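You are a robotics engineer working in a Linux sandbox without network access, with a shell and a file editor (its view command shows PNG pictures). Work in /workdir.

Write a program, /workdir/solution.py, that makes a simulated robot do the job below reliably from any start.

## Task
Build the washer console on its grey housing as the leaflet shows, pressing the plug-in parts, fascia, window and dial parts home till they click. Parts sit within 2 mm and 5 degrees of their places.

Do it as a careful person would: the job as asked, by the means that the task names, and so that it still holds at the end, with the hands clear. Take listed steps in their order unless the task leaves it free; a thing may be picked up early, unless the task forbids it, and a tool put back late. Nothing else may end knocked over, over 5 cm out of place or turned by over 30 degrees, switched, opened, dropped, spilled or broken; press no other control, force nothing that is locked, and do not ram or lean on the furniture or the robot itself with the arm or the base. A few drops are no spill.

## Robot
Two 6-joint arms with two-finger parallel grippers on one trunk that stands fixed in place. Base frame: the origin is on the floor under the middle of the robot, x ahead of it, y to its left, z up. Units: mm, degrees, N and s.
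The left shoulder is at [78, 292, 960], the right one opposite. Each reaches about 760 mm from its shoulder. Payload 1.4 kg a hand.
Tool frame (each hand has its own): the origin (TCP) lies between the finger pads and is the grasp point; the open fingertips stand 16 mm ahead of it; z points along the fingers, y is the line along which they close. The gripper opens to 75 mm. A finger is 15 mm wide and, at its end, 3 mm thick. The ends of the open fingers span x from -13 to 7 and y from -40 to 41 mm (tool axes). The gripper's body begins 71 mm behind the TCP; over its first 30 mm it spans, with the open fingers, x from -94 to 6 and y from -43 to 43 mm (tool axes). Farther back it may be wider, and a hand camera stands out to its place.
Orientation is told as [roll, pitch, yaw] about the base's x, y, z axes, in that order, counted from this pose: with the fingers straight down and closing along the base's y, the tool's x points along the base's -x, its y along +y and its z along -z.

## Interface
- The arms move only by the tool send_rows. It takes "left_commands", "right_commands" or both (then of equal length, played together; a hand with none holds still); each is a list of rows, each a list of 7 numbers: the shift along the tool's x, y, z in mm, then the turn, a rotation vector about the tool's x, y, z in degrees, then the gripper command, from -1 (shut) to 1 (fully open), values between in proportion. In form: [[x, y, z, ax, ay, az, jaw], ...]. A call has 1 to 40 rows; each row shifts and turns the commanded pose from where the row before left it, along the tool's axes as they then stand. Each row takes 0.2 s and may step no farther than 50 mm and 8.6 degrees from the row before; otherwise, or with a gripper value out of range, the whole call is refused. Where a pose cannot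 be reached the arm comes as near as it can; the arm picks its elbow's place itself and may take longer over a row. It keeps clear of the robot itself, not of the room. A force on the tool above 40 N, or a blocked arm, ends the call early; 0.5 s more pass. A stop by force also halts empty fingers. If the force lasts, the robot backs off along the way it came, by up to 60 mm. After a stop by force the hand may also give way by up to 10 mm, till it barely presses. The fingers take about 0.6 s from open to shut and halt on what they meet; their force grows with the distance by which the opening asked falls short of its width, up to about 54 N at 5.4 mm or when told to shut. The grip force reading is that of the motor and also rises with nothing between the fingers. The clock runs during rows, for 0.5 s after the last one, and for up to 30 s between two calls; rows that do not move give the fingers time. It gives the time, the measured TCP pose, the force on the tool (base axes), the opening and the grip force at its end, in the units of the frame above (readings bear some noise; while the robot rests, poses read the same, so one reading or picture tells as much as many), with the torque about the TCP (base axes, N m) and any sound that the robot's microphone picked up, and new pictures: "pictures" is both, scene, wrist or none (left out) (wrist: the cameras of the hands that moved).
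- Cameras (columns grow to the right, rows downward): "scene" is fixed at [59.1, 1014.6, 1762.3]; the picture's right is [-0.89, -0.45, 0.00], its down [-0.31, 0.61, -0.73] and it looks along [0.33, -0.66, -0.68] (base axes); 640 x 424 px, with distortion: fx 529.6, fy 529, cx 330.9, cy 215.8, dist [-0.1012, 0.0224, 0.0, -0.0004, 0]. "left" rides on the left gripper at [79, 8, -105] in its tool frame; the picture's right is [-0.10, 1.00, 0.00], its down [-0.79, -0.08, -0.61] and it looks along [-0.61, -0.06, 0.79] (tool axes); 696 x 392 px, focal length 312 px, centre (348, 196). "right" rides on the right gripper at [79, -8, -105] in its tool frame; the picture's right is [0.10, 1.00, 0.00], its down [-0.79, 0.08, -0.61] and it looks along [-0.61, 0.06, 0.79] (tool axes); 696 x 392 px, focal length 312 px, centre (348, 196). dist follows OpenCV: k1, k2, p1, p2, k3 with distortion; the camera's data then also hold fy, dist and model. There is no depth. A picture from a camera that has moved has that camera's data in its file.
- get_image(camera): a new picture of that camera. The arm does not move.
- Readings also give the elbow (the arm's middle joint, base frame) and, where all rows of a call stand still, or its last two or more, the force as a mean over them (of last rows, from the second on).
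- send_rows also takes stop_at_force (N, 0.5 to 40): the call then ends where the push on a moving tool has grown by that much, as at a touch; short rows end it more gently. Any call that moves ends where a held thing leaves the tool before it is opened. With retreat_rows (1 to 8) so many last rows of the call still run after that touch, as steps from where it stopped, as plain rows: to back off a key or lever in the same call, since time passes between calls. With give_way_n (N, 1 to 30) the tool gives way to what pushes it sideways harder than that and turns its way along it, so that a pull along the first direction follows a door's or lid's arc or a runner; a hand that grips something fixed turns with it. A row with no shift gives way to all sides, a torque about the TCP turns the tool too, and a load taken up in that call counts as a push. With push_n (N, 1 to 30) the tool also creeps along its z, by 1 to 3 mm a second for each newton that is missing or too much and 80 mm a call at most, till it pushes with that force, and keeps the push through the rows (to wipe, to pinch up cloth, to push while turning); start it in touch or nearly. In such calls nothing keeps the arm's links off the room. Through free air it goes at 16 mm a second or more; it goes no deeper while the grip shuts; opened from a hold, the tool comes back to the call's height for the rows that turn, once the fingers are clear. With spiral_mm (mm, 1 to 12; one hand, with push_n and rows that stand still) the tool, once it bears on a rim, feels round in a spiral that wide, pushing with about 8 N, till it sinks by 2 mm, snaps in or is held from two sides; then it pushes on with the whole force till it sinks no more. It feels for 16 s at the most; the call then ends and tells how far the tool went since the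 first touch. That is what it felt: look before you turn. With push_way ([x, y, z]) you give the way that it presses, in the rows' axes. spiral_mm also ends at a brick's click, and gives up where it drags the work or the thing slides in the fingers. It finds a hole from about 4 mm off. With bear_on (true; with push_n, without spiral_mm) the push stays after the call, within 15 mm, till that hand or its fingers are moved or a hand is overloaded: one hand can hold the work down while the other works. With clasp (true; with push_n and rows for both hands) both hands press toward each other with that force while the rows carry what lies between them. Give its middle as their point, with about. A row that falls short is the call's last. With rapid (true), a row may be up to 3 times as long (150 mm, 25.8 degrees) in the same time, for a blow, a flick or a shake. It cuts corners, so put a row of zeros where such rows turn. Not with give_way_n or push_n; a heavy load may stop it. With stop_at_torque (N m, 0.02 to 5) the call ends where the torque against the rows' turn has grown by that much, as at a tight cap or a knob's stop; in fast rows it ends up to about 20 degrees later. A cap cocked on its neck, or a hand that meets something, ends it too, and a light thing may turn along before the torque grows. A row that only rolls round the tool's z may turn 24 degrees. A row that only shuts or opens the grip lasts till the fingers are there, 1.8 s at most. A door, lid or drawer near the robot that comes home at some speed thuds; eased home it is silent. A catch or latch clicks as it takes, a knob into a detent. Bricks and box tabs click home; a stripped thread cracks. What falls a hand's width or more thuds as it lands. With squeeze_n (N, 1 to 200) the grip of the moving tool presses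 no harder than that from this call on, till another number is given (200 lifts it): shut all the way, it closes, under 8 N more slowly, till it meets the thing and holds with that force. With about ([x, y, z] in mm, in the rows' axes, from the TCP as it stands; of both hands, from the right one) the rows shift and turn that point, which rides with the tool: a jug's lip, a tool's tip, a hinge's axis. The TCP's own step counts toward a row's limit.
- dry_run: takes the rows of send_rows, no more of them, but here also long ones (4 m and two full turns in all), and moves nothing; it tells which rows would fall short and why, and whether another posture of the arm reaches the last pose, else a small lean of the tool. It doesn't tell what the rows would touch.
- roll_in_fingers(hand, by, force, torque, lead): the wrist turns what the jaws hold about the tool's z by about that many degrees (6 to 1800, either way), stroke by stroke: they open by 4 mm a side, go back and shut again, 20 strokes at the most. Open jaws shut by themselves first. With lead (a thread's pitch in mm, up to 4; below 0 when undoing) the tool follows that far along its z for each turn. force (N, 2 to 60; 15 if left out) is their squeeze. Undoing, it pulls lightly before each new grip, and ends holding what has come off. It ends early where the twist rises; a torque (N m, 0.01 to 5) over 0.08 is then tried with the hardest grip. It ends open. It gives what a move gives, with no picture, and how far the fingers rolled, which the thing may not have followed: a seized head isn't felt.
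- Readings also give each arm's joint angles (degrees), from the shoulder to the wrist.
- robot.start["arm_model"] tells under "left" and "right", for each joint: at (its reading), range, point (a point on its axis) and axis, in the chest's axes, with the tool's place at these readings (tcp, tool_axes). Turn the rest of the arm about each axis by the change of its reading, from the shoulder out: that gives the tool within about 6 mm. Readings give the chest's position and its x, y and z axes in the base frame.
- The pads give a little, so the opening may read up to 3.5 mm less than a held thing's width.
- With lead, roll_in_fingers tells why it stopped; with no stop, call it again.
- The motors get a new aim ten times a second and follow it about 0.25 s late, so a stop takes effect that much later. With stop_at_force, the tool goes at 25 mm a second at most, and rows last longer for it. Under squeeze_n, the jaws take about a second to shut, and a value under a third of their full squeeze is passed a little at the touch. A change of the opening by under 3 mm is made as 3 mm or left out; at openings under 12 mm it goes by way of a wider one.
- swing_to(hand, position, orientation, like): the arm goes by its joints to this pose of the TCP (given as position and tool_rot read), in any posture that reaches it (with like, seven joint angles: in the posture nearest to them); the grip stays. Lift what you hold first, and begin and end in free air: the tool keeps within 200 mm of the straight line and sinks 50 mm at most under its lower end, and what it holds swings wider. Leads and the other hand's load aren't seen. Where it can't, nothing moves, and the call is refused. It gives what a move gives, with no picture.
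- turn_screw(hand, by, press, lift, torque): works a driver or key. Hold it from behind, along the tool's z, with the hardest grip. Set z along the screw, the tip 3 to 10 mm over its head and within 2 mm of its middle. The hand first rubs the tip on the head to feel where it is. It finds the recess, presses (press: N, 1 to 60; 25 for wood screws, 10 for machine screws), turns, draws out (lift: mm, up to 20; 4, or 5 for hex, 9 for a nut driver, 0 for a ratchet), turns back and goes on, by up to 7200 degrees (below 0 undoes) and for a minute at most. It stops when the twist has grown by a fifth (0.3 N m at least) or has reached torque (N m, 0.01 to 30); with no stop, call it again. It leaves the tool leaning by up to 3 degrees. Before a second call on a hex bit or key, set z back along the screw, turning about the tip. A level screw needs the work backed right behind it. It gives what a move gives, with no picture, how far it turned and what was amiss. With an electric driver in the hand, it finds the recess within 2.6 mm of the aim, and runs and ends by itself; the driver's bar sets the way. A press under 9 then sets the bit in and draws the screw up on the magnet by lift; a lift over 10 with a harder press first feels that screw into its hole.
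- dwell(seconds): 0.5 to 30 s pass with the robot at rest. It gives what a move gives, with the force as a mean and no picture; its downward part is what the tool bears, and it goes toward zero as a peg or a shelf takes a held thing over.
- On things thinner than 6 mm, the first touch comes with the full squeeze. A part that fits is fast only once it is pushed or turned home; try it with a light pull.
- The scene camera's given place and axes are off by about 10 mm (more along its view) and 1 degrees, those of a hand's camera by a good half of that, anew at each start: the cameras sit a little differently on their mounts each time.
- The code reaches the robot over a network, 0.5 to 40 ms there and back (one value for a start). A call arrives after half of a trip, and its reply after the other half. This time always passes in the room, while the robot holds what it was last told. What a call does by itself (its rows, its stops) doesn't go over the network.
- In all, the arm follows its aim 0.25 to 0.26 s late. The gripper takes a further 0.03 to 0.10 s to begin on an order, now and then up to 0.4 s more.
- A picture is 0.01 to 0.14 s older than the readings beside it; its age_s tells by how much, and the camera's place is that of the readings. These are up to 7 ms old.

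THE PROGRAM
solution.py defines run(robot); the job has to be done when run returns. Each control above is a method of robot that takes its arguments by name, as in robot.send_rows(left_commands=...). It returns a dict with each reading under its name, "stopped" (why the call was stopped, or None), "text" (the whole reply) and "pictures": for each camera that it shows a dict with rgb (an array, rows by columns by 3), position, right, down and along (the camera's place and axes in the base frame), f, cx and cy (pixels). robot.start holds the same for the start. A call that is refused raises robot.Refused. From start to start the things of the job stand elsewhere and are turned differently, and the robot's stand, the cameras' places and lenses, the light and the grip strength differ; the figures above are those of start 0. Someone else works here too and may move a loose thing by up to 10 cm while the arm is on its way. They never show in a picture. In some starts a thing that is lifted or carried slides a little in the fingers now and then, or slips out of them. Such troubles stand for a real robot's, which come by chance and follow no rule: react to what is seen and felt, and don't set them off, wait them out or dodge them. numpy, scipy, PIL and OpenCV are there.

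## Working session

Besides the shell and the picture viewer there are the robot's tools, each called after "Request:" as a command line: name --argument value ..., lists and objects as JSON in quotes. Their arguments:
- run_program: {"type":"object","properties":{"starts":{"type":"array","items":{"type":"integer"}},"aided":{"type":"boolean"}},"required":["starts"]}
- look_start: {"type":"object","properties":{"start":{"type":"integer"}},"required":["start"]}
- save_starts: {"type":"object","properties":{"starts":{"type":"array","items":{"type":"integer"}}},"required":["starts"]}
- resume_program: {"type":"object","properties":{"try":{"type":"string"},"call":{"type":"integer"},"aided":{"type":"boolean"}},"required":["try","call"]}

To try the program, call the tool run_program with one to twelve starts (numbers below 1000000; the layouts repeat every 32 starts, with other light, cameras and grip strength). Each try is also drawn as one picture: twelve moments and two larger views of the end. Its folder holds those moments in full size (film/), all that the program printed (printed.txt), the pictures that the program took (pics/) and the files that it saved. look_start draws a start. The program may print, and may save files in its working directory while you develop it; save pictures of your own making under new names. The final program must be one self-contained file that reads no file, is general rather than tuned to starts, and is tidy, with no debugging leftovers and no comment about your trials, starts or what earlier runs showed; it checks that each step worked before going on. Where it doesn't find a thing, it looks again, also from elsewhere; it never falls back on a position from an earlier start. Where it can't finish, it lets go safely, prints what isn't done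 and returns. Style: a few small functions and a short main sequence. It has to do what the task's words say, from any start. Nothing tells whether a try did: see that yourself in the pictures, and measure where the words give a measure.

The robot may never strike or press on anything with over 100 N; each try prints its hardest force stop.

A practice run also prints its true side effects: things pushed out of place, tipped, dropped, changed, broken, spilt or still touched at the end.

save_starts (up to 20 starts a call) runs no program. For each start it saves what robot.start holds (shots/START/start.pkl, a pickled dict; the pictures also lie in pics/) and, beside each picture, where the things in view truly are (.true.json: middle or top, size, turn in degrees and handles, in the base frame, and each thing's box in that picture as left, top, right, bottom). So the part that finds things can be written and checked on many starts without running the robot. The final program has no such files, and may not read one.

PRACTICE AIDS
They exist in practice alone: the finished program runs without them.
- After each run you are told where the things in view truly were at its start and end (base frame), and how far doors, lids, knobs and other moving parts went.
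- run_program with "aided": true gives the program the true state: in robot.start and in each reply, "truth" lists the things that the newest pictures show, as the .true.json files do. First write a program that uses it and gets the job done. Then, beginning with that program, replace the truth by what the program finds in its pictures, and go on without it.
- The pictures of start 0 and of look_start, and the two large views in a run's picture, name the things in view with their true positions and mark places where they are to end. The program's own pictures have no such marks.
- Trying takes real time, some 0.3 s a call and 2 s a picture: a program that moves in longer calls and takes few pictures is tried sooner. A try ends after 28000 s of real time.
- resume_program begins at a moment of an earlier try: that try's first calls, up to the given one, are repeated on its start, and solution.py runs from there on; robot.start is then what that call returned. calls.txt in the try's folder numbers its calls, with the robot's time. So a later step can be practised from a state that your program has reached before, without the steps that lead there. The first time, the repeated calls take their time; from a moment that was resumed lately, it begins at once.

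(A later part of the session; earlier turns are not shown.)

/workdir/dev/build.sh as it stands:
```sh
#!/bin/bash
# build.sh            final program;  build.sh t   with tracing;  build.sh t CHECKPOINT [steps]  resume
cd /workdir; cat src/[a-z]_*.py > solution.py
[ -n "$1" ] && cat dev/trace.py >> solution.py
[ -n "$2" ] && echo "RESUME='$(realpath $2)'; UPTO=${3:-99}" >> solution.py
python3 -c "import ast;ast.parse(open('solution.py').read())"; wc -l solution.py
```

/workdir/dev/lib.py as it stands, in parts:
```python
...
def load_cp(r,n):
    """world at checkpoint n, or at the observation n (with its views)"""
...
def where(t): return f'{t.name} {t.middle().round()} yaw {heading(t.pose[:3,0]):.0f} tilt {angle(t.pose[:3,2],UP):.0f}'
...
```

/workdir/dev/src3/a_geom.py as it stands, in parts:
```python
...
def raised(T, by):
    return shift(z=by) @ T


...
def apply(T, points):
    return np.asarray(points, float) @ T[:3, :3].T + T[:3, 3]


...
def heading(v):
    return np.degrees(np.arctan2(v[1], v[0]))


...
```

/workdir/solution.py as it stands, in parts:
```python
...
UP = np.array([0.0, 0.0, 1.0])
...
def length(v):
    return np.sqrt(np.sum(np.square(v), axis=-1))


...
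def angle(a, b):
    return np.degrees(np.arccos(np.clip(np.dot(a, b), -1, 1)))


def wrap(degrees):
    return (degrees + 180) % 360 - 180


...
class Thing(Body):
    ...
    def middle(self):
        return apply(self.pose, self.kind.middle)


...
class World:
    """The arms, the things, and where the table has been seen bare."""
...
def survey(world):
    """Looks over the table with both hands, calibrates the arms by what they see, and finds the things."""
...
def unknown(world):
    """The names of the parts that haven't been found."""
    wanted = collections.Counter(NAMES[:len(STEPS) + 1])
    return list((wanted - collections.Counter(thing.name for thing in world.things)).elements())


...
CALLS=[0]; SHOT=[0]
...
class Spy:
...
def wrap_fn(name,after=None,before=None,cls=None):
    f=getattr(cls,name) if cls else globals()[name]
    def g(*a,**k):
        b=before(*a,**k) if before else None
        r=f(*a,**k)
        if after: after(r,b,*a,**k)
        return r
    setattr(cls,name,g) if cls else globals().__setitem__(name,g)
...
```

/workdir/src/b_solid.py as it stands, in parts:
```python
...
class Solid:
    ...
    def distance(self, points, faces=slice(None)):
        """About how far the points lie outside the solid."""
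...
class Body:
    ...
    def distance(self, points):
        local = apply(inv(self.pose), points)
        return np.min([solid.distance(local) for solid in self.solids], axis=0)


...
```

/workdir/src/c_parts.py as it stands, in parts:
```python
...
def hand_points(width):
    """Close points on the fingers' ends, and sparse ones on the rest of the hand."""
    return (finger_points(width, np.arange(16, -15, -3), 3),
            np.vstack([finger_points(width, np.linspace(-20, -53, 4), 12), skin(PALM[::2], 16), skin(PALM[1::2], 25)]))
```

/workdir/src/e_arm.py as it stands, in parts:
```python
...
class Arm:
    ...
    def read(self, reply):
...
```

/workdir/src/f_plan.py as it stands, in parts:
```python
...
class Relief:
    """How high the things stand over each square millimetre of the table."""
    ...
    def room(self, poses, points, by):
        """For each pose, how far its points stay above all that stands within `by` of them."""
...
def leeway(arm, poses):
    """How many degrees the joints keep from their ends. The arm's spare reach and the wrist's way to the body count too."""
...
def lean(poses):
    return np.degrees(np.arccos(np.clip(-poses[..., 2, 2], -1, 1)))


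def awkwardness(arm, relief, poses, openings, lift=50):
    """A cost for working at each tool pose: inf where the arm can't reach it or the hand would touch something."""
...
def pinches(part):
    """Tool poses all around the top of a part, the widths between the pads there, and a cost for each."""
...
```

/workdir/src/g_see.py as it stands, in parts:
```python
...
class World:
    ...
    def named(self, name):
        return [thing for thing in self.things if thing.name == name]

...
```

```bash
cd /workdir; export OMP_NUM_THREADS=1; ls runs/038_start100/*.pkl; cat > /tmp/a.py <<'E'
exec(open('/workdir/dev/lib.py').read())
w=load_cp('038_start100',999999)
for t in w.things: print(where(t))
part=w.named('key frame')[0]; relief=Relief([t for t in w.things if t is not part])
tools,widths,skew=pinches(part); print(len(tools))
for arm in w.arms:
    sp=leeway(arm,tools); sp2=leeway(arm,raised(tools,50)); c=awkwardness(arm,relief,tools,np.minimum(widths+9,75))
    print(arm.side,(sp>3).sum(),(np.minimum(sp,sp2)>3).sum(),np.isfinite(c).sum())
    for i in np.flatnonzero(np.minimum(sp,sp2)>3)[:30]:
        cl,sparse=hand_points(min(widths[i]+9,75)); print(round(heading(-tools[i][:3,0])),round(lean(tools[i])),tools[i][2,1].round(2),widths[i],relief.room(tools[i:i+1],cl,1),relief.room(tools[i:i+1],sparse,9),c[i],part.distance(apply(tools[i],cl)).min())
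E
python3 /tmp/a.py
```

```text
runs/038_start100/cp_106.pkl
runs/038_start100/cp_62.pkl
leaflet [868.  -9. 872.] yaw 93 tilt 0
bin [838. 375. 805.] yaw 3 tilt 0
dial tray [ 525. -351.  746.] yaw -85 tilt 0
fascia [ 605. -101.  756.] yaw -90 tilt 0
housing [ 525. -102.  748.] yaw -89 tilt 0
plug tray [520. 160. 747.] yaw -90 tilt 0
board [ 525. -102.  759.] yaw -89 tilt 0
key frame [671. 178. 746.] yaw 82 tilt 0
light ring [ 641. -320.  751.] yaw -7 tilt 0
red key [ 354. -419.  754.] yaw 7 tilt 1
knob [ 763. -470.  749.] yaw -31 tilt 1
blue key [343. -78. 754.] yaw -25 tilt 1
capacitor [ 369. -137.  745.] yaw 140 tilt 90
green key [339.   3. 754.] yaw -34 tilt 1
cap [ 413. -402.  745.] yaw 31 tilt 1
grey key [ 681. -222.  754.] yaw -11 tilt 2
display [360. 208. 746.] yaw 84 tilt 23
relay [595. 309. 747.] yaw -19 tilt 91
relay [594.  71. 747.] yaw 26 tilt 89
rotor [ 462. -473.  750.] yaw -156 tilt 107
grey key [382. -92. 754.] yaw -11 tilt 1
bezel [ 378. -300.  745.] yaw 30 tilt 2
buzzer [660.  55. 748.] yaw 3 tilt 0
grey key [382.  84. 754.] yaw -36 tilt 0
window [ 558. -385.  754.] yaw 94 tilt 0
1432
left 89 80 0
104 33 -0.26 32 [-2.36] [6.3] inf 1.6509524862037779
104 33 -0.26 33 [-5.2] [3.6] inf 0.3890901789078498
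104 33 -0.26 36 [-8.46] [0.72] inf -0.7881326740401846
107 25 -0.26 32 [-1.6] [19.57] inf 2.2105045963647623
107 25 -0.26 33 [-4.65] [16.52] inf 1.4013712806884087
107 25 -0.26 36 [-8.13] [13.04] inf 0.6008767698314159
-119 33 0.26 32 [-2.36] [-6.44] inf 1.695441177552084
-119 33 0.26 33 [-5.2] [-9.14] inf 0.43640450057500857
-119 33 0.26 36 [-8.46] [-12.02] inf -0.7366672911832666
-80 42 0.26 32 [-3.05] [19.3] inf 2.9847682774011215
-80 42 0.26 34 [-5.9] [16.74] inf 3.292429934390361
-80 42 0.26 36 [-8.57] [14.33] inf 3.503173308042255
-85 52 0.26 32 [-3.65] [-6.73] inf 2.305476404660885
-85 52 0.26 34 [-6.14] [-8.96] inf 1.9522421284623075
-85 52 0.26 36 [-8.45] [-11.02] inf 2.162985502114429
-92 61 0.26 34 [-4.02] [-32.59] inf 3.003133036839108
-92 61 0.26 36 [-5.92] [-34.24] inf 3.213876410491343
-92 61 0.26 37 [-7.68] [-35.86] inf 2.7156448142445466
-53 50 0.0 49 [1.72] [-1.34] inf 1.9831243313857385
-53 50 0.0 53 [-0.21] [-3.31] inf 1.9830554989453049
-53 50 0.0 53 [-2.14] [-5.24] inf 1.9830534593136235
-53 60 0.0 57 [1.22] [-28.44] inf 3.0624901454654943
-53 60 0.0 62 [-0.28] [-29.99] inf 3.3628568447275935
-53 60 0.0 62 [-1.78] [-31.49] inf 2.6234079637831424
-61 33 0.26 45 [-4.41] [23.49] inf 3.645334259252513
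-61 33 0.26 46 [-7.25] [20.66] inf 3.477146223114664
-61 33 0.26 46 [-9.76] [18.15] inf 2.1921415884229187
-65 42 0.26 45 [-5.1] [19.33] inf 2.772282679372438
-65 42 0.26 45 [-7.32] [17.11] inf 2.7722826793725517
-65 42 0.26 46 [-9.87] [14.57] inf 2.670424905185291
right 0 0 0
```

```bash
cd /workdir; for d in runs/036_start* runs/038_start*; do echo $d $(ls $d | head -20 | tr '\n' ' '); tail -c 300 $d/printed.txt 2>/dev/null; grep -m1 "CHECKPOINT survey" $d/log.txt; done 2>&1 | cut -c1-330; df -h /workdir | tail -1; du -sh runs
```

```text
runs/036_start64 log.txt pics printed.txt solution.py
runs/036_start66 log.txt pics printed.txt solution.py
runs/036_start67 calls.txt cp_105.pkl cp_62.pkl film film.png log.txt my pics printed.txt solution.py
Stopped: the key frame can't be found. Not built in: key frame, relay, relay, capacitor, buzzer, display, rotor, light ring, red key, blue key, grey key, grey key, grey key, green key, fascia, window, bezel, knob, cap.
cpu 180 real 814 mem 582; 140 a pose is out of reach
  62 CHECKPOINT survey cpu 132 real 705 mem 582
runs/036_start68 log.txt pics printed.txt solution.py
runs/036_start69 log.txt pics printed.txt solution.py
runs/036_start70 log.txt pics printed.txt solution.py
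runs/036_start71 log.txt pics printed.txt solution.py
runs/036_start72 log.txt pics printed.txt solution.py
runs/038_start100 calls.txt cp_106.pkl cp_62.pkl film film.png log.txt my pics printed.txt solution.py
o way to take the key frame; 192 no way to take the key frame; 203 no way to take the key frame; 214 no way to take the key frame; 225 no way to take the key frame; 236 no way to take the key frame; 247 no way to take the key frame; 258 no way to take the key frame; 269 no way to take the key frame
  62 CHECKPOINT survey cpu 90 real 206 mem 623
runs/038_start101 calls.txt cp_119.pkl film film.png log.txt my pics printed.txt solution.py
ose is out of reach; 389 a pose is out of reach; 390 a pose is out of reach; 391 a pose is out of reach; 391 a pose is out of reach; 392 a pose is out of reach; 393 a pose is out of reach; 394 a pose is out of reach; 395 a pose is out of reach; 395 a pose is out of reach; 395 a pose is out of reach
 119 CHECKPOINT survey cpu 110 real 258 mem 800
runs/038_start103 calls.txt cp_1029.pkl cp_106.pkl cp_1078.pkl cp_1177.pkl cp_1279.pkl cp_192.pkl cp_277.pkl cp_373.pkl cp_491.pkl cp_538.pkl cp_62.pkl cp_626.pkl cp_706.pkl cp_753.pkl cp_801.pkl cp_844.pkl cp_928.pkl cp_973.pkl film
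 can't be found. Not built in: bezel, knob, cap.
cpu 555 real 1845 mem 639; 871 stopped in row 14 (left hand): the held thing left the tool; the commanded pose is now the measured one; 872 the grey key has slipped out; 1306 a pose is out of reach; 1409 the bezel lies in its seat but has not clicked
  62 CHECKPOINT survey cpu 94 real 209 mem 623
runs/038_start96 calls.txt cp_1032.pkl cp_106.pkl cp_1078.pkl cp_1126.pkl cp_1173.pkl cp_1226.pkl cp_1281.pkl cp_1328.pkl cp_1373.pkl cp_1464.pkl cp_277.pkl cp_346.pkl cp_425.pkl cp_504.pkl cp_554.pkl cp_62.pkl cp_910.pkl film film.png
dow, bezel, knob, cap.
cpu 700 real 2186 mem 632; 214 the key frame does not go in; 297 the relay has moved; 720 the display does not go in; 813 the display has slid too far in the fingers; 814 a pose is out of reach; 1576 the window lies in its seat but has not clicked; 1658 a pose is out of reach
  62 CHECKPOINT survey cpu 93 real 209 mem 623
/dev/vda        252G  4.4G   77G   6% /
2.8G	runs
```

```bash
cd /workdir; cat > dev/surveyonly.py <<'E'
ALIAS={'console housing':'housing','circuit board':'board','console fascia':'fascia','film capacitor':'capacitor','time display':'display','selector rotor':'rotor','display window':'window','dial bezel':'bezel','programme grip':'knob','centre cap':'cap','trim holder':'dial tray','parts holder':'plug tray'}
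def run(robot):
    spy=Spy(robot); T={}
    def note(r):
        for t in r.get('truth') or []: T[t['name'],tuple(np.round(np.array(t['centre'])/4))]=dict(t,kind=ALIAS.get(t['name'],t['name'].replace(' push','')))
    wrap_fn('read',lambda r,b,a,rep:note(rep),cls=Arm)
    w=World(spy); survey(w); out=[]
    pickle.dump(list(T.values()),open('truth.pkl','wb'))
    for t in T.values():
        c=w.named(t['kind'])
        if not c: out.append(f"MISSING {t['kind']} {t['centre']}"); continue
        x=min(c,key=lambda x:length(x.middle()-t['centre'])); e=x.middle()-t['centre']; tilt=angle(x.pose[:3,2],UP)
        dy=wrap(heading(x.pose[:3,0])-t['yaw']); dy=0 if x.kind.turns>2 else wrap(dy*x.kind.turns)/x.kind.turns
        if length(e)>6 or abs(tilt-t['tilt'])>6 or (abs(dy)>5 and abs(x.pose[2,0])<.5): out.append(f"{t['kind']} {t['centre']} off {e} tilt {tilt:.0f}/{t['tilt']} yaw {dy:.0f}")
    print(len(T),'true;',len(w.things),'found; unknown',unknown(w),'calls',CALLS[0],*out,sep=' | ')
E
dev/build.sh t; cat dev/surveyonly.py >> solution.py
```

```text
2124 solution.py
```

Request:
run_program --starts '[9,10,11,13]' --aided true

```text
start 9: the program ran to its end; ended at 107 s after 62 calls; force stops 0; side effects: none; picture: runs/042_start9/film.png
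truly, at the start (base frame, mm): console housing middle [405.0, 34.0, 749.0], turned -92.0 degrees; circuit board middle [281.0, 87.0, 763.0], turned -94.0 degrees; key frame middle [576.0, 39.0, 746.0], turned -98.0 degrees; red push key middle [321.0, 265.0, 755.0], turned -90.0 degrees; blue push key middle [338.0, -29.0, 755.0], turned 63.0 degrees; grey push key middle [193.0, -111.0, 755.0], turned -97.0 degrees; grey push key middle [269.0, -118.0, 755.0], turned 60.0 degrees; grey push key middle [338.0, 78.0, 755.0], turned 53.0 degrees; green push key middle [220.0, 126.0, 755.0], turned -43.0 degrees; light ring middle [248.0, -206.0, 751.0], turned 77.0 degrees; console fascia middle [497.0, 63.0, 756.0], turned -86.0 degrees; relay middle [596.0, 208.0, 747.0], turned -78.0 degrees; film capacitor middle [204.0, 72.0, 745.0], turned -121.0 degrees; buzzer middle [662.0, 286.0, 748.0], turned 52.0 degrees; time display middle [230.0, 304.0, 746.0], turned 173.0 degrees; selector rotor middle [517.0, -151.0, 750.0], turned 137.0 degrees
truly, at the end (base frame, mm): console housing middle [405.0, 34.0, 749.0], turned -92.0 degrees; circuit board middle [281.0, 87.0, 763.0], turned -94.0 degrees; key frame middle [576.0, 39.0, 746.0], turned -98.0 degrees; red push key middle [321.0, 265.0, 755.0], turned -90.0 degrees; blue push key middle [338.0, -29.0, 755.0], turned 63.0 degrees; grey push key middle [338.0, 78.0, 755.0], turned 53.0 degrees; green push key middle [220.0, 126.0, 755.0], turned -43.0 degrees; console fascia middle [497.0, 63.0, 756.0], turned -86.0 degrees; relay middle [596.0, 208.0, 747.0], turned -78.0 degrees; relay middle [207.0, 376.0, 747.0], turned 86.0 degrees; buzzer middle [662.0, 286.0, 748.0], turned 52.0 degrees; time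 display middle [230.0, 304.0, 746.0], turned 173.0 degrees; selector rotor middle [517.0, -151.0, 750.0], turned 137.0 degrees; display window middle [450.0, -252.0, 754.0], turned -90.0 degrees; dial bezel middle [261.0, -321.0, 745.0], turned -112.0 degrees; programme grip middle [562.0, -212.0, 749.0], turned 81.0 degrees
17 | true; | 25 | found; unknown | [] | calls | 62

start 10: the program ran to its end; ended at 109 s after 62 calls; force stops 0; side effects: none; picture: runs/042_start10/film.png
truly, at the start (base frame, mm): console housing middle [459.0, 9.0, 749.0], turned -91.0 degrees; circuit board middle [342.0, 45.0, 763.0], turned -73.0 degrees; key frame middle [541.0, 385.0, 746.0], turned 175.0 degrees; red push key middle [285.0, 218.0, 755.0], turned 154.0 degrees; blue push key middle [365.0, 218.0, 755.0], turned -40.0 degrees; grey push key middle [245.0, -119.0, 755.0], turned -38.0 degrees; grey push key middle [336.0, -135.0, 755.0], turned -71.0 degrees; green push key middle [293.0, -182.0, 755.0], turned 95.0 degrees; light ring middle [329.0, -258.0, 751.0], turned 137.0 degrees; console fascia middle [569.0, -7.0, 756.0], turned -92.0 degrees; relay middle [658.0, 203.0, 747.0], turned -60.0 degrees; relay middle [617.0, 262.0, 747.0], turned -12.0 degrees; film capacitor middle [551.0, 233.0, 745.0], turned 17.0 degrees; buzzer middle [634.0, 49.0, 748.0], turned 146.0 degrees; time display middle [331.0, 319.0, 746.0], turned -96.0 degrees; selector rotor middle [346.0, -340.0, 750.0], turned 171.0 degrees
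truly, at the end (base frame, mm): console housing middle [459.0, 9.0, 749.0], turned -91.0 degrees; circuit board middle [342.0, 45.0, 763.0], turned -73.0 degrees; key frame middle [541.0, 385.0, 746.0], turned 175.0 degrees; red push key middle [285.0, 218.0, 755.0], turned 154.0 degrees; blue push key middle [365.0, 218.0, 755.0], turned -40.0 degrees; grey push key middle [248.0, -264.0, 755.0], turned 147.0 degrees; grey push key middle [336.0, -135.0, 755.0], turned -71.0 degrees; green push key middle [293.0, -182.0, 755.0], turned 95.0 degrees; light ring middle [329.0, -258.0, 751.0], turned 137.0 degrees; console fascia middle [569.0, -7.0, 756.0], turned -92.0 degrees; relay middle [658.0, 203.0, 747.0], turned -60.0 degrees; relay middle [617.0, 262.0, 747.0], turned -12.0 degrees; film capacitor middle [551.0, 233.0, 745.0], turned 17.0 degrees; buzzer middle [634.0, 49.0, 748.0], turned 146.0 degrees; time display middle [331.0, 319.0, 746.0], turned -96.0 degrees; selector rotor middle [346.0, -340.0, 750.0], turned 171.0 degrees
17 | true; | 25 | found; unknown | [] | calls | 62

start 11: the program ran to its end; ended at 109 s after 62 calls; force stops 0; side effects: none; picture: runs/042_start11/film.png
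truly, at the start (base frame, mm): console housing middle [412.0, -4.0, 749.0], turned -95.0 degrees; circuit board middle [323.0, 15.0, 763.0], turned -93.0 degrees; key frame middle [257.0, 302.0, 746.0], turned -21.0 degrees; red push key middle [214.0, 142.0, 755.0], turned -169.0 degrees; blue push key middle [229.0, 96.0, 755.0], turned -9.0 degrees; grey push key middle [262.0, 184.0, 755.0], turned 90.0 degrees; grey push key middle [413.0, -181.0, 755.0], turned 166.0 degrees; grey push key middle [257.0, -19.0, 755.0], turned 145.0 degrees; green push key middle [573.0, 29.0, 755.0], turned -87.0 degrees; light ring middle [665.0, -194.0, 751.0], turned 47.0 degrees; console fascia middle [504.0, 1.0, 756.0], turned -91.0 degrees; relay middle [547.0, 191.0, 747.0], turned -8.0 degrees; relay middle [610.0, 8.0, 747.0], turned 92.0 degrees; film capacitor middle [392.0, 403.0, 745.0], turned 36.0 degrees; buzzer middle [589.0, 213.0, 748.0], turned 129.0 degrees; time display middle [458.0, 394.0, 746.0], turned 82.0 degrees
truly, at the end (base frame, mm): console housing middle [412.0, -4.0, 749.0], turned -95.0 degrees; circuit board middle [323.0, 15.0, 763.0], turned -93.0 degrees; key frame middle [257.0, 302.0, 746.0], turned -21.0 degrees; red push key middle [214.0, 142.0, 755.0], turned -169.0 degrees; blue push key middle [229.0, 96.0, 755.0], turned -9.0 degrees; grey push key middle [262.0, 184.0, 755.0], turned 90.0 degrees; grey push key middle [257.0, -19.0, 755.0], turned 145.0 degrees; green push key middle [573.0, 29.0, 755.0], turned -87.0 degrees; light ring middle [665.0, -194.0, 751.0], turned 47.0 degrees; console fascia middle [504.0, 1.0, 756.0], turned -91.0 degrees; relay middle [547.0, 191.0, 747.0], turned -8.0 degrees; relay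 middle [610.0, 8.0, 747.0], turned 92.0 degrees; buzzer middle [589.0, 213.0, 748.0], turned 129.0 degrees; selector rotor middle [237.0, 24.0, 750.0], turned 165.0 degrees; display window middle [526.0, -338.0, 754.0], turned -86.0 degrees; dial bezel middle [219.0, -244.0, 745.0], turned -26.0 degrees
17 | true; | 25 | found; unknown | [] | calls | 62

start 13: the program ran to its end; ended at 109 s after 62 calls; force stops 0; side effects: none; picture: runs/042_start13/film.png
truly, at the start (base frame, mm): console housing middle [390.0, 22.0, 749.0], turned -92.0 degrees; circuit board middle [287.0, 35.0, 763.0], turned -90.0 degrees; key frame middle [289.0, 290.0, 746.0], turned 85.0 degrees; red push key middle [203.0, 226.0, 755.0], turned 113.0 degrees; blue push key middle [210.0, -78.0, 755.0], turned -169.0 degrees; grey push key middle [515.0, 151.0, 755.0], turned 91.0 degrees; grey push key middle [259.0, -183.0, 755.0], turned 88.0 degrees; grey push key middle [598.0, -175.0, 755.0], turned 160.0 degrees; green push key middle [302.0, -198.0, 755.0], turned -168.0 degrees; light ring middle [593.0, -95.0, 751.0], turned -174.0 degrees; console fascia middle [474.0, -19.0, 756.0], turned -90.0 degrees; relay middle [241.0, 303.0, 747.0], turned 154.0 degrees; relay middle [594.0, 263.0, 747.0], turned 51.0 degrees; film capacitor middle [211.0, 158.0, 745.0], turned 77.0 degrees; buzzer middle [525.0, 225.0, 748.0], turned 50.0 degrees; time display middle [545.0, 341.0, 746.0], turned -109.0 degrees
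truly, at the end (base frame, mm): console housing middle [390.0, 22.0, 749.0], turned -92.0 degrees; circuit board middle [287.0, 35.0, 763.0], turned -90.0 degrees; key frame middle [289.0, 290.0, 746.0], turned 85.0 degrees; red push key middle [203.0, 226.0, 755.0], turned 113.0 degrees; grey push key middle [515.0, 151.0, 755.0], turned 91.0 degrees; grey push key middle [259.0, -183.0, 755.0], turned 88.0 degrees; grey push key middle [598.0, -175.0, 755.0], turned 160.0 degrees; green push key middle [302.0, -198.0, 755.0], turned -168.0 degrees; light ring middle [593.0, -95.0, 751.0], turned -174.0 degrees; console fascia middle [474.0, -19.0, 756.0], turned -90.0 degrees; relay middle [241.0, 303.0, 747.0], turned 154.0 degrees; relay middle [594.0, 263.0, 747.0], turned 51.0 degrees; film capacitor middle [211.0, 158.0, 745.0], turned 77.0 degrees; buzzer middle [525.0, 225.0, 748.0], turned 50.0 degrees; time display middle [545.0, 341.0, 746.0], turned -109.0 degrees; selector rotor middle [293.0, -277.0, 750.0], turned 31.0 degrees
16 | true; | 25 | found; unknown | [] | calls | 62
```

Request:
run_program --starts '[14,15,16,17]' --aided true

```text
start 14: the program ran to its end; ended at 109 s after 62 calls; force stops 0; side effects: none; picture: runs/043_start14/film.png
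truly, at the start (base frame, mm): console housing middle [450.0, 14.0, 749.0], turned -94.0 degrees; circuit board middle [351.0, -2.0, 763.0], turned -92.0 degrees; key frame middle [584.0, 315.0, 746.0], turned -60.0 degrees; red push key middle [372.0, 299.0, 755.0], turned 162.0 degrees; blue push key middle [300.0, 178.0, 755.0], turned 172.0 degrees; grey push key middle [278.0, 32.0, 755.0], turned -155.0 degrees; grey push key middle [338.0, -349.0, 755.0], turned -163.0 degrees; grey push key middle [296.0, 83.0, 755.0], turned -140.0 degrees; green push key middle [261.0, -176.0, 755.0], turned -134.0 degrees; light ring middle [714.0, -334.0, 751.0], turned -177.0 degrees; console fascia middle [542.0, 5.0, 756.0], turned -93.0 degrees; relay middle [636.0, -2.0, 747.0], turned 62.0 degrees; relay middle [379.0, 179.0, 747.0], turned -107.0 degrees; film capacitor middle [642.0, 186.0, 745.0], turned 72.0 degrees; buzzer middle [270.0, 130.0, 748.0], turned 21.0 degrees; time display middle [311.0, 338.0, 746.0], turned -133.0 degrees
truly, at the end (base frame, mm): console housing middle [450.0, 14.0, 749.0], turned -94.0 degrees; circuit board middle [351.0, -2.0, 763.0], turned -92.0 degrees; key frame middle [584.0, 315.0, 746.0], turned -60.0 degrees; red push key middle [372.0, 299.0, 755.0], turned 162.0 degrees; blue push key middle [300.0, 178.0, 755.0], turned 172.0 degrees; grey push key middle [338.0, -349.0, 755.0], turned -163.0 degrees; grey push key middle [296.0, 83.0, 755.0], turned -140.0 degrees; light ring middle [714.0, -334.0, 751.0], turned -177.0 degrees; console fascia middle [542.0, 5.0, 756.0], turned -93.0 degrees; relay middle [636.0, -2.0, 747.0], turned 62.0 degrees; relay middle [379.0, 179.0, 747.0], turned -107.0 degrees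; film capacitor middle [642.0, 186.0, 745.0], turned 72.0 degrees; buzzer middle [270.0, 130.0, 748.0], turned 21.0 degrees; time display middle [311.0, 338.0, 746.0], turned -133.0 degrees; selector rotor middle [421.0, -398.0, 750.0], turned 156.0 degrees; display window middle [501.0, -296.0, 754.0], turned -89.0 degrees
17 | true; | 25 | found; unknown | [] | calls | 62

start 15: the program ran to its end; ended at 107 s after 62 calls; force stops 0; side effects: none; picture: runs/043_start15/film.png
truly, at the start (base frame, mm): console housing middle [417.0, -18.0, 749.0], turned -85.0 degrees; circuit board middle [324.0, 60.0, 762.0], turned -91.0 degrees; key frame middle [581.0, 253.0, 746.0], turned 92.0 degrees; red push key middle [231.0, 125.0, 755.0], turned -147.0 degrees; blue push key middle [257.0, -123.0, 755.0], turned -85.0 degrees; grey push key middle [209.0, 164.0, 755.0], turned 133.0 degrees; grey push key middle [208.0, -58.0, 755.0], turned 141.0 degrees; grey push key middle [241.0, -244.0, 755.0], turned -152.0 degrees; green push key middle [229.0, 199.0, 755.0], turned 174.0 degrees; light ring middle [329.0, -359.0, 751.0], turned -28.0 degrees; console fascia middle [510.0, -23.0, 756.0], turned -90.0 degrees; relay middle [519.0, 353.0, 747.0], turned 111.0 degrees; relay middle [218.0, 21.0, 747.0], turned 122.0 degrees; film capacitor middle [578.0, 147.0, 745.0], turned 178.0 degrees; buzzer middle [573.0, -124.0, 748.0], turned 138.0 degrees; time display middle [253.0, 329.0, 746.0], turned 96.0 degrees
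truly, at the end (base frame, mm): console housing middle [417.0, -18.0, 749.0], turned -85.0 degrees; circuit board middle [324.0, 60.0, 762.0], turned -91.0 degrees; key frame middle [581.0, 253.0, 746.0], turned 92.0 degrees; red push key middle [231.0, 125.0, 755.0], turned -147.0 degrees; blue push key middle [257.0, -123.0, 755.0], turned -85.0 degrees; grey push key middle [209.0, 164.0, 755.0], turned 133.0 degrees; grey push key middle [208.0, -58.0, 755.0], turned 141.0 degrees; green push key middle [229.0, 199.0, 755.0], turned 174.0 degrees; light ring middle [329.0, -359.0, 751.0], turned -28.0 degrees; console fascia middle [510.0, -23.0, 756.0], turned -90.0 degrees; relay middle [218.0, 21.0, 747.0], turned 122.0 degrees; film capacitor middle [578.0, 147.0, 745.0], turned 178.0 degrees; time display middle [253.0, 329.0, 746.0], turned 96.0 degrees; selector rotor middle [674.0, -211.0, 750.0], turned -50.0 degrees; display window middle [464.0, -332.0, 754.0], turned -89.0 degrees; dial bezel middle [230.0, -185.0, 745.0], turned -109.0 degrees
16 | true; | 25 | found; unknown | [] | calls | 62

start 16: the program ran to its end; ended at 107 s after 62 calls; force stops 0; side effects: none; picture: runs/043_start16/film.png
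truly, at the start (base frame, mm): console housing middle [406.0, 110.0, 749.0], turned -88.0 degrees; circuit board middle [323.0, 103.0, 763.0], turned -92.0 degrees; key frame middle [574.0, 435.0, 746.0], turned -1.0 degrees; red push key middle [254.0, 10.0, 755.0], turned 78.0 degrees; blue push key middle [334.0, 321.0, 755.0], turned 117.0 degrees; grey push key middle [227.0, 326.0, 755.0], turned 113.0 degrees; grey push key middle [312.0, 393.0, 755.0], turned -40.0 degrees; grey push key middle [389.0, -211.0, 755.0], turned -132.0 degrees; green push key middle [568.0, 164.0, 755.0], turned -81.0 degrees; light ring middle [581.0, 18.0, 751.0], turned 70.0 degrees; console fascia middle [497.0, 112.0, 756.0], turned -93.0 degrees; relay middle [450.0, 491.0, 747.0], turned -91.0 degrees; relay middle [542.0, 364.0, 747.0], turned 134.0 degrees; film capacitor middle [254.0, 144.0, 745.0], turned -150.0 degrees; buzzer middle [589.0, 309.0, 748.0], turned 111.0 degrees; time display middle [260.0, 443.0, 746.0], turned 42.0 degrees
truly, at the end (base frame, mm): console housing middle [406.0, 110.0, 749.0], turned -88.0 degrees; circuit board middle [323.0, 103.0, 763.0], turned -92.0 degrees; key frame middle [574.0, 435.0, 746.0], turned -1.0 degrees; red push key middle [254.0, 10.0, 755.0], turned 78.0 degrees; blue push key middle [334.0, 321.0, 755.0], turned 117.0 degrees; grey push key middle [227.0, 326.0, 755.0], turned 113.0 degrees; grey push key middle [312.0, 393.0, 755.0], turned -40.0 degrees; grey push key middle [389.0, -211.0, 755.0], turned -132.0 degrees; green push key middle [568.0, 164.0, 755.0], turned -81.0 degrees; light ring middle [581.0, 18.0, 751.0], turned 70.0 degrees; console fascia middle [497.0, 112.0, 756.0], turned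 -93.0 degrees; relay middle [450.0, 491.0, 747.0], turned -91.0 degrees; relay middle [542.0, 364.0, 747.0], turned 134.0 degrees; film capacitor middle [254.0, 144.0, 745.0], turned -150.0 degrees; buzzer middle [589.0, 309.0, 748.0], turned 111.0 degrees; time display middle [260.0, 443.0, 746.0], turned 42.0 degrees
16 | true; | 25 | found; unknown | [] | calls | 62

start 17: the program ran to its end; ended at 110 s after 62 calls; force stops 0; side effects: none; picture: runs/043_start17/film.png
truly, at the start (base frame, mm): console housing middle [449.0, -22.0, 749.0], turned -92.0 degrees; circuit board middle [338.0, -49.0, 763.0], turned -93.0 degrees; key frame middle [608.0, 334.0, 746.0], turned 78.0 degrees; red push key middle [287.0, -236.0, 755.0], turned -131.0 degrees; blue push key middle [243.0, -233.0, 755.0], turned 147.0 degrees; grey push key middle [376.0, 287.0, 755.0], turned -80.0 degrees; grey push key middle [274.0, -93.0, 755.0], turned -34.0 degrees; grey push key middle [452.0, -409.0, 755.0], turned 95.0 degrees; green push key middle [390.0, 166.0, 755.0], turned -109.0 degrees; light ring middle [593.0, -211.0, 751.0], turned -143.0 degrees; console fascia middle [596.0, 24.0, 756.0], turned 91.0 degrees; relay middle [298.0, 323.0, 747.0], turned 65.0 degrees; relay middle [532.0, 51.0, 747.0], turned -17.0 degrees; film capacitor middle [535.0, -112.0, 745.0], turned 2.0 degrees; buzzer middle [547.0, 238.0, 748.0], turned -163.0 degrees; time display middle [319.0, 141.0, 746.0], turned 12.0 degrees
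truly, at the end (base frame, mm): console housing middle [449.0, -22.0, 749.0], turned -92.0 degrees; circuit board middle [338.0, -49.0, 763.0], turned -93.0 degrees; key frame middle [608.0, 334.0, 746.0], turned 78.0 degrees; red push key middle [287.0, -236.0, 755.0], turned -131.0 degrees; blue push key middle [243.0, -233.0, 755.0], turned 147.0 degrees; grey push key middle [376.0, 287.0, 755.0], turned -80.0 degrees; grey push key middle [274.0, -93.0, 755.0], turned -34.0 degrees; grey push key middle [452.0, -409.0, 755.0], turned 95.0 degrees; green push key middle [390.0, 166.0, 755.0], turned -109.0 degrees; light ring middle [593.0, -211.0, 751.0], turned -143.0 degrees; console fascia middle [596.0, 24.0, 756.0], turned 91.0 degrees; relay middle [298.0, 323.0, 747.0], turned 65.0 degrees; relay middle [532.0, 51.0, 747.0], turned -17.0 degrees; film capacitor middle [535.0, -112.0, 745.0], turned 2.0 degrees; buzzer middle [547.0, 238.0, 748.0], turned -163.0 degrees; time display middle [319.0, 141.0, 746.0], turned 12.0 degrees
17 | true; | 25 | found; unknown | [] | calls | 62
```

Request:
run_program --starts '[19,20,21,22]' --aided true

```text
start 19: the program ran to its end; ended at 106 s after 62 calls; force stops 0; side effects: none; picture: runs/044_start19/film.png
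truly, at the start (base frame, mm): console housing middle [449.0, -29.0, 749.0], turned -86.0 degrees; circuit board middle [365.0, -50.0, 763.0], turned -90.0 degrees; key frame middle [570.0, 266.0, 746.0], turned -99.0 degrees; red push key middle [272.0, 11.0, 755.0], turned -113.0 degrees; blue push key middle [337.0, 114.0, 755.0], turned 153.0 degrees; grey push key middle [377.0, 193.0, 755.0], turned -160.0 degrees; grey push key middle [318.0, -219.0, 755.0], turned -172.0 degrees; grey push key middle [321.0, -253.0, 755.0], turned -7.0 degrees; green push key middle [333.0, 202.0, 755.0], turned -113.0 degrees; light ring middle [370.0, -268.0, 751.0], turned 80.0 degrees; console fascia middle [558.0, -57.0, 756.0], turned -90.0 degrees; relay middle [560.0, 163.0, 747.0], turned 133.0 degrees; relay middle [296.0, -28.0, 747.0], turned -15.0 degrees; film capacitor middle [353.0, 254.0, 745.0], turned -35.0 degrees; buzzer middle [577.0, 116.0, 748.0], turned -89.0 degrees; time display middle [391.0, 359.0, 746.0], turned 28.0 degrees
truly, at the end (base frame, mm): console housing middle [449.0, -29.0, 749.0], turned -86.0 degrees; circuit board middle [365.0, -50.0, 763.0], turned -90.0 degrees; key frame middle [570.0, 266.0, 746.0], turned -99.0 degrees; blue push key middle [337.0, 114.0, 755.0], turned 153.0 degrees; grey push key middle [377.0, 193.0, 755.0], turned -160.0 degrees; green push key middle [333.0, 202.0, 755.0], turned -113.0 degrees; light ring middle [370.0, -268.0, 751.0], turned 80.0 degrees; console fascia middle [558.0, -57.0, 756.0], turned -90.0 degrees; relay middle [560.0, 163.0, 747.0], turned 133.0 degrees; film capacitor middle [353.0, 254.0, 745.0], turned -35.0 degrees; buzzer middle [577.0, 116.0, 748.0], turned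 -89.0 degrees; time display middle [391.0, 359.0, 746.0], turned 28.0 degrees; selector rotor middle [316.0, -375.0, 750.0], turned -144.0 degrees; display window middle [522.0, -345.0, 754.0], turned -81.0 degrees; programme grip middle [665.0, -230.0, 749.0], turned 79.0 degrees; centre cap middle [312.0, -446.0, 745.0], turned 93.0 degrees
16 | true; | 25 | found; unknown | [] | calls | 62

start 20: the program ran to its end; ended at 107 s after 62 calls; force stops 0; side effects: none; picture: runs/044_start20/film.png
truly, at the start (base frame, mm): console housing middle [398.0, -50.0, 749.0], turned -89.0 degrees; circuit board middle [315.0, -50.0, 763.0], turned -90.0 degrees; key frame middle [532.0, 221.0, 746.0], turned -88.0 degrees; red push key middle [219.0, 194.0, 755.0], turned -129.0 degrees; blue push key middle [337.0, 311.0, 755.0], turned -85.0 degrees; grey push key middle [230.0, 132.0, 755.0], turned 152.0 degrees; grey push key middle [389.0, -227.0, 755.0], turned -29.0 degrees; grey push key middle [238.0, 26.0, 755.0], turned 48.0 degrees; green push key middle [227.0, -21.0, 755.0], turned -111.0 degrees; light ring middle [309.0, -235.0, 751.0], turned 15.0 degrees; console fascia middle [547.0, -51.0, 756.0], turned -87.0 degrees; relay middle [675.0, 146.0, 747.0], turned -32.0 degrees; relay middle [203.0, 69.0, 747.0], turned -132.0 degrees; film capacitor middle [486.0, 243.0, 745.0], turned 122.0 degrees; buzzer middle [720.0, 243.0, 748.0], turned 91.0 degrees; time display middle [247.0, 249.0, 746.0], turned -60.0 degrees
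truly, at the end (base frame, mm): console housing middle [398.0, -50.0, 749.0], turned -89.0 degrees; circuit board middle [315.0, -50.0, 763.0], turned -90.0 degrees; key frame middle [532.0, 221.0, 746.0], turned -88.0 degrees; red push key middle [219.0, 194.0, 755.0], turned -129.0 degrees; blue push key middle [337.0, 311.0, 755.0], turned -85.0 degrees; grey push key middle [230.0, 132.0, 755.0], turned 152.0 degrees; console fascia middle [547.0, -51.0, 756.0], turned -87.0 degrees; relay middle [675.0, 146.0, 747.0], turned -32.0 degrees; film capacitor middle [486.0, 243.0, 745.0], turned 122.0 degrees; buzzer middle [720.0, 243.0, 748.0], turned 91.0 degrees; time display middle [247.0, 249.0, 746.0], turned -60.0 degrees; selector rotor middle [562.0, -243.0, 750.0], turned -76.0 degrees; display window middle [456.0, -379.0, 754.0], turned -91.0 degrees; dial bezel middle [223.0, -227.0, 745.0], turned 116.0 degrees; programme grip middle [554.0, -315.0, 749.0], turned -96.0 degrees; trim holder middle [426.0, -342.0, 746.0], turned -91.0 degrees
16 | true; | 25 | found; unknown | [] | calls | 62 | buzzer [720.0, 243.0, 748.0] off [ 6.2  1.9 -1. ] tilt 90/0 yaw 0

start 21: the program ran to its end; ended at 106 s after 62 calls; force stops 0; side effects: none; picture: runs/044_start21/film.png
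truly, at the start (base frame, mm): console housing middle [515.0, 109.0, 749.0], turned -88.0 degrees; circuit board middle [372.0, 114.0, 763.0], turned -88.0 degrees; key frame middle [716.0, 422.0, 746.0], turned 1.0 degrees; red push key middle [355.0, -61.0, 755.0], turned -89.0 degrees; blue push key middle [310.0, 311.0, 755.0], turned 56.0 degrees; grey push key middle [408.0, 329.0, 755.0], turned -144.0 degrees; grey push key middle [398.0, -52.0, 755.0], turned 67.0 degrees; grey push key middle [409.0, 292.0, 755.0], turned -51.0 degrees; green push key middle [366.0, 297.0, 755.0], turned 79.0 degrees; light ring middle [705.0, 162.0, 751.0], turned 42.0 degrees; console fascia middle [605.0, 100.0, 756.0], turned -90.0 degrees; relay middle [435.0, 75.0, 747.0], turned 144.0 degrees; relay middle [305.0, 5.0, 747.0], turned 152.0 degrees; film capacitor middle [304.0, 185.0, 745.0], turned 70.0 degrees; buzzer middle [316.0, 272.0, 748.0], turned 107.0 degrees; time display middle [479.0, 511.0, 746.0], turned -66.0 degrees
truly, at the end (base frame, mm): console housing middle [515.0, 109.0, 749.0], turned -88.0 degrees; circuit board middle [372.0, 114.0, 763.0], turned -88.0 degrees; key frame middle [716.0, 422.0, 746.0], turned 1.0 degrees; blue push key middle [310.0, 311.0, 755.0], turned 56.0 degrees; green push key middle [366.0, 297.0, 755.0], turned 79.0 degrees; light ring middle [705.0, 162.0, 751.0], turned 42.0 degrees; console fascia middle [605.0, 100.0, 756.0], turned -90.0 degrees; relay middle [435.0, 75.0, 747.0], turned 144.0 degrees; relay middle [305.0, 5.0, 747.0], turned 152.0 degrees; film capacitor middle [304.0, 185.0, 745.0], turned 70.0 degrees; buzzer middle [316.0, 272.0, 748.0], turned 107.0 degrees; time display middle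 [479.0, 511.0, 746.0], turned -66.0 degrees; selector rotor middle [687.0, -40.0, 750.0], turned -171.0 degrees; display window middle [588.0, -201.0, 754.0], turned -85.0 degrees; programme grip middle [719.0, -204.0, 749.0], turned -179.0 degrees; plug-in parts holder middle [520.0, 362.0, 746.0], turned -90.0 degrees
16 | true; | 25 | found; unknown | [] | calls | 62

start 22: the program ran to its end; ended at 107 s after 62 calls; force stops 0; side effects: none; picture: runs/044_start22/film.png
truly, at the start (base frame, mm): console housing middle [448.0, 68.0, 749.0], turned -88.0 degrees; circuit board middle [354.0, -57.0, 762.0], turned -87.0 degrees; key frame middle [615.0, 158.0, 746.0], turned -77.0 degrees; red push key middle [357.0, 284.0, 755.0], turned 124.0 degrees; blue push key middle [260.0, 273.0, 755.0], turned -89.0 degrees; grey push key middle [289.0, -45.0, 755.0], turned -37.0 degrees; grey push key middle [284.0, 221.0, 755.0], turned -114.0 degrees; grey push key middle [383.0, 208.0, 755.0], turned 9.0 degrees; green push key middle [317.0, 171.0, 755.0], turned 37.0 degrees; light ring middle [639.0, -194.0, 751.0], turned 96.0 degrees; console fascia middle [530.0, 89.0, 756.0], turned -91.0 degrees; relay middle [582.0, 467.0, 747.0], turned 78.0 degrees; relay middle [409.0, 277.0, 747.0], turned -179.0 degrees; film capacitor middle [285.0, 14.0, 745.0], turned 56.0 degrees; buzzer middle [375.0, 248.0, 748.0], turned 120.0 degrees; time display middle [657.0, 369.0, 746.0], turned -44.0 degrees
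truly, at the end (base frame, mm): console housing middle [448.0, 68.0, 749.0], turned -88.0 degrees; circuit board middle [354.0, -57.0, 762.0], turned -87.0 degrees; key frame middle [615.0, 158.0, 746.0], turned -77.0 degrees; red push key middle [357.0, 284.0, 755.0], turned 124.0 degrees; blue push key middle [260.0, 273.0, 755.0], turned -89.0 degrees; grey push key middle [284.0, 221.0, 755.0], turned -114.0 degrees; grey push key middle [383.0, 208.0, 755.0], turned 9.0 degrees; green push key middle [317.0, 171.0, 755.0], turned 37.0 degrees; light ring middle [639.0, -194.0, 751.0], turned 96.0 degrees; console fascia middle [530.0, 89.0, 756.0], turned -91.0 degrees; relay middle [582.0, 467.0, 747.0], turned 78.0 degrees; buzzer middle [375.0, 248.0, 748.0], turned 120.0 degrees; time display middle [657.0, 369.0, 746.0], turned -44.0 degrees; display window middle [563.0, -241.0, 754.0], turned -96.0 degrees; dial bezel middle [715.0, -311.0, 745.0], turned 168.0 degrees; programme grip middle [541.0, -364.0, 749.0], turned 107.0 degrees
16 | true; | 25 | found; unknown | [] | calls | 62
```

Request:
run_program --starts '[23,24,25,26]' --aided true

```text
start 23: the program ran to its end; ended at 108 s after 62 calls; force stops 0; side effects: none; picture: runs/045_start23/film.png
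truly, at the start (base frame, mm): console housing middle [402.0, -70.0, 749.0], turned -86.0 degrees; circuit board middle [314.0, -87.0, 763.0], turned -93.0 degrees; key frame middle [343.0, 344.0, 746.0], turned -160.0 degrees; red push key middle [206.0, -75.0, 755.0], turned 108.0 degrees; blue push key middle [280.0, 157.0, 755.0], turned -69.0 degrees; grey push key middle [211.0, 59.0, 755.0], turned -35.0 degrees; grey push key middle [248.0, 123.0, 755.0], turned -136.0 degrees; grey push key middle [248.0, -219.0, 755.0], turned 159.0 degrees; green push key middle [589.0, -114.0, 755.0], turned -25.0 degrees; light ring middle [503.0, -122.0, 751.0], turned 46.0 degrees; console fascia middle [560.0, 113.0, 756.0], turned -98.0 degrees; relay middle [477.0, 71.0, 747.0], turned -165.0 degrees; relay middle [318.0, 155.0, 747.0], turned 9.0 degrees; film capacitor middle [483.0, 206.0, 745.0], turned -92.0 degrees; buzzer middle [311.0, 111.0, 748.0], turned 140.0 degrees; time display middle [589.0, 307.0, 746.0], turned 73.0 degrees
truly, at the end (base frame, mm): console housing middle [402.0, -70.0, 749.0], turned -86.0 degrees; circuit board middle [314.0, -87.0, 763.0], turned -93.0 degrees; key frame middle [343.0, 344.0, 746.0], turned -160.0 degrees; red push key middle [206.0, -75.0, 755.0], turned 108.0 degrees; blue push key middle [280.0, 157.0, 755.0], turned -69.0 degrees; grey push key middle [211.0, 59.0, 755.0], turned -35.0 degrees; grey push key middle [248.0, 123.0, 755.0], turned -136.0 degrees; console fascia middle [560.0, 113.0, 756.0], turned -98.0 degrees; relay middle [477.0, 71.0, 747.0], turned -165.0 degrees; relay middle [318.0, 155.0, 747.0], turned 9.0 degrees; film capacitor middle [483.0, 206.0, 745.0], turned -92.0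 degrees; buzzer middle [311.0, 111.0, 748.0], turned 140.0 degrees; time display middle [589.0, 307.0, 746.0], turned 73.0 degrees; selector rotor middle [225.0, -9.0, 750.0], turned -91.0 degrees; display window middle [450.0, -367.0, 754.0], turned -85.0 degrees; dial bezel middle [548.0, -293.0, 745.0], turned 78.0 degrees
17 | true; | 25 | found; unknown | [] | calls | 62

start 24: the program ran to its end; ended at 105 s after 62 calls; force stops 0; side effects: none; picture: runs/045_start24/film.png
truly, at the start (base frame, mm): console housing middle [461.0, -1.0, 749.0], turned -95.0 degrees; circuit board middle [365.0, 11.0, 763.0], turned -85.0 degrees; key frame middle [565.0, 274.0, 746.0], turned -93.0 degrees; red push key middle [625.0, 45.0, 755.0], turned -158.0 degrees; blue push key middle [277.0, 184.0, 755.0], turned -23.0 degrees; grey push key middle [279.0, -54.0, 755.0], turned 61.0 degrees; grey push key middle [308.0, -298.0, 755.0], turned -70.0 degrees; grey push key middle [264.0, 91.0, 755.0], turned -107.0 degrees; green push key middle [337.0, 218.0, 755.0], turned 130.0 degrees; light ring middle [639.0, -143.0, 751.0], turned -93.0 degrees; console fascia middle [555.0, 0.0, 756.0], turned -90.0 degrees; relay middle [512.0, 398.0, 747.0], turned 67.0 degrees; relay middle [389.0, 312.0, 747.0], turned 153.0 degrees; film capacitor middle [385.0, 242.0, 745.0], turned 71.0 degrees; buzzer middle [302.0, 19.0, 748.0], turned 152.0 degrees; time display middle [654.0, 304.0, 746.0], turned 101.0 degrees
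truly, at the end (base frame, mm): console housing middle [461.0, -1.0, 749.0], turned -95.0 degrees; circuit board middle [365.0, 11.0, 763.0], turned -85.0 degrees; key frame middle [565.0, 274.0, 746.0], turned -93.0 degrees; red push key middle [625.0, 45.0, 755.0], turned -158.0 degrees; blue push key middle [277.0, 184.0, 755.0], turned -23.0 degrees; grey push key middle [279.0, -54.0, 755.0], turned 61.0 degrees; grey push key middle [308.0, -298.0, 755.0], turned -70.0 degrees; grey push key middle [264.0, 91.0, 755.0], turned -107.0 degrees; green push key middle [337.0, 218.0, 755.0], turned 130.0 degrees; light ring middle [639.0, -143.0, 751.0], turned -93.0 degrees; console fascia middle [555.0, 0.0, 756.0], turned -90.0 degrees; relay middle [512.0, 398.0, 747.0], turned 67.0 degrees; relay middle [389.0, 312.0, 747.0], turned 153.0 degrees; film capacitor middle [385.0, 242.0, 745.0], turned 71.0 degrees; buzzer middle [302.0, 19.0, 748.0], turned 152.0 degrees; time display middle [654.0, 304.0, 746.0], turned 101.0 degrees
17 | true; | 25 | found; unknown | [] | calls | 62

start 25: the program ran to its end; ended at 107 s after 62 calls; force stops 0; side effects: none; picture: runs/045_start25/film.png
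truly, at the start (base frame, mm): console housing middle [510.0, -27.0, 749.0], turned -90.0 degrees; circuit board middle [415.0, -48.0, 763.0], turned -85.0 degrees; key frame middle [697.0, 247.0, 746.0], turned -164.0 degrees; red push key middle [440.0, 239.0, 755.0], turned 147.0 degrees; blue push key middle [309.0, -276.0, 755.0], turned 172.0 degrees; grey push key middle [334.0, -119.0, 755.0], turned -100.0 degrees; grey push key middle [305.0, -383.0, 755.0], turned 100.0 degrees; grey push key middle [304.0, 46.0, 755.0], turned 81.0 degrees; green push key middle [365.0, -232.0, 755.0], turned -99.0 degrees; light ring middle [531.0, -460.0, 751.0], turned 64.0 degrees; console fascia middle [595.0, -47.0, 756.0], turned -90.0 degrees; relay middle [314.0, 97.0, 747.0], turned -11.0 degrees; relay middle [333.0, 156.0, 747.0], turned -61.0 degrees; film capacitor middle [398.0, 123.0, 745.0], turned 70.0 degrees; buzzer middle [322.0, 219.0, 748.0], turned -114.0 degrees; time display middle [355.0, 312.0, 746.0], turned -48.0 degrees
truly, at the end (base frame, mm): console housing middle [510.0, -27.0, 749.0], turned -90.0 degrees; circuit board middle [415.0, -48.0, 763.0], turned -85.0 degrees; key frame middle [697.0, 247.0, 746.0], turned -164.0 degrees; red push key middle [440.0, 239.0, 755.0], turned 147.0 degrees; blue push key middle [309.0, -276.0, 755.0], turned 172.0 degrees; grey push key middle [334.0, -119.0, 755.0], turned -100.0 degrees; grey push key middle [305.0, -383.0, 755.0], turned 100.0 degrees; grey push key middle [304.0, 46.0, 755.0], turned 81.0 degrees; green push key middle [365.0, -232.0, 755.0], turned -99.0 degrees; light ring middle [531.0, -460.0, 751.0], turned 64.0 degrees; console fascia middle [595.0, -47.0,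 756.0], turned -90.0 degrees; relay middle [314.0, 97.0, 747.0], turned -11.0 degrees; relay middle [333.0, 156.0, 747.0], turned -61.0 degrees; film capacitor middle [398.0, 123.0, 745.0], turned 70.0 degrees; buzzer middle [322.0, 219.0, 748.0], turned -114.0 degrees; time display middle [355.0, 312.0, 746.0], turned -48.0 degrees
18 | true; | 25 | found; unknown | [] | calls | 62

start 26: the program ran to its end; ended at 106 s after 62 calls; force stops 0; side effects: none; picture: runs/045_start26/film.png
truly, at the start (base frame, mm): console housing middle [478.0, 121.0, 749.0], turned -90.0 degrees; circuit board middle [378.0, 87.0, 763.0], turned -89.0 degrees; key frame middle [562.0, 396.0, 746.0], turned -97.0 degrees; red push key middle [291.0, 53.0, 755.0], turned 133.0 degrees; blue push key middle [307.0, 247.0, 755.0], turned -50.0 degrees; grey push key middle [268.0, 236.0, 755.0], turned 117.0 degrees; grey push key middle [324.0, 148.0, 755.0], turned -9.0 degrees; grey push key middle [306.0, 94.0, 755.0], turned -179.0 degrees; green push key middle [348.0, 305.0, 755.0], turned 102.0 degrees; light ring middle [302.0, -182.0, 751.0], turned 164.0 degrees; console fascia middle [570.0, 118.0, 756.0], turned -93.0 degrees; relay middle [414.0, 504.0, 747.0], turned 180.0 degrees; relay middle [468.0, 514.0, 747.0], turned -61.0 degrees; film capacitor middle [648.0, 400.0, 745.0], turned -125.0 degrees; buzzer middle [656.0, 5.0, 748.0], turned -12.0 degrees; time display middle [349.0, 405.0, 746.0], turned 125.0 degrees
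truly, at the end (base frame, mm): console housing middle [478.0, 121.0, 749.0], turned -90.0 degrees; circuit board middle [378.0, 87.0, 763.0], turned -89.0 degrees; key frame middle [562.0, 396.0, 746.0], turned -97.0 degrees; red push key middle [291.0, 53.0, 755.0], turned 133.0 degrees; blue push key middle [307.0, 247.0, 755.0], turned -50.0 degrees; grey push key middle [268.0, 236.0, 755.0], turned 117.0 degrees; grey push key middle [324.0, 148.0, 755.0], turned -9.0 degrees; grey push key middle [306.0, 94.0, 755.0], turned -179.0 degrees; green push key middle [348.0, 305.0, 755.0], turned 102.0 degrees; light ring middle [302.0, -182.0, 751.0], turned 164.0 degrees; console fascia middle [570.0, 118.0, 756.0], turned -93.0 degrees; relay middle [414.0, 504.0, 747.0], turned 180.0 degrees; relay middle [468.0, 514.0, 747.0], turned -61.0 degrees; buzzer middle [656.0, 5.0, 748.0], turned -12.0 degrees; time display middle [349.0, 405.0, 746.0], turned 125.0 degrees; display window middle [479.0, -188.0, 754.0], turned -91.0 degrees
16 | true; | 25 | found; unknown | [] | calls | 62
```

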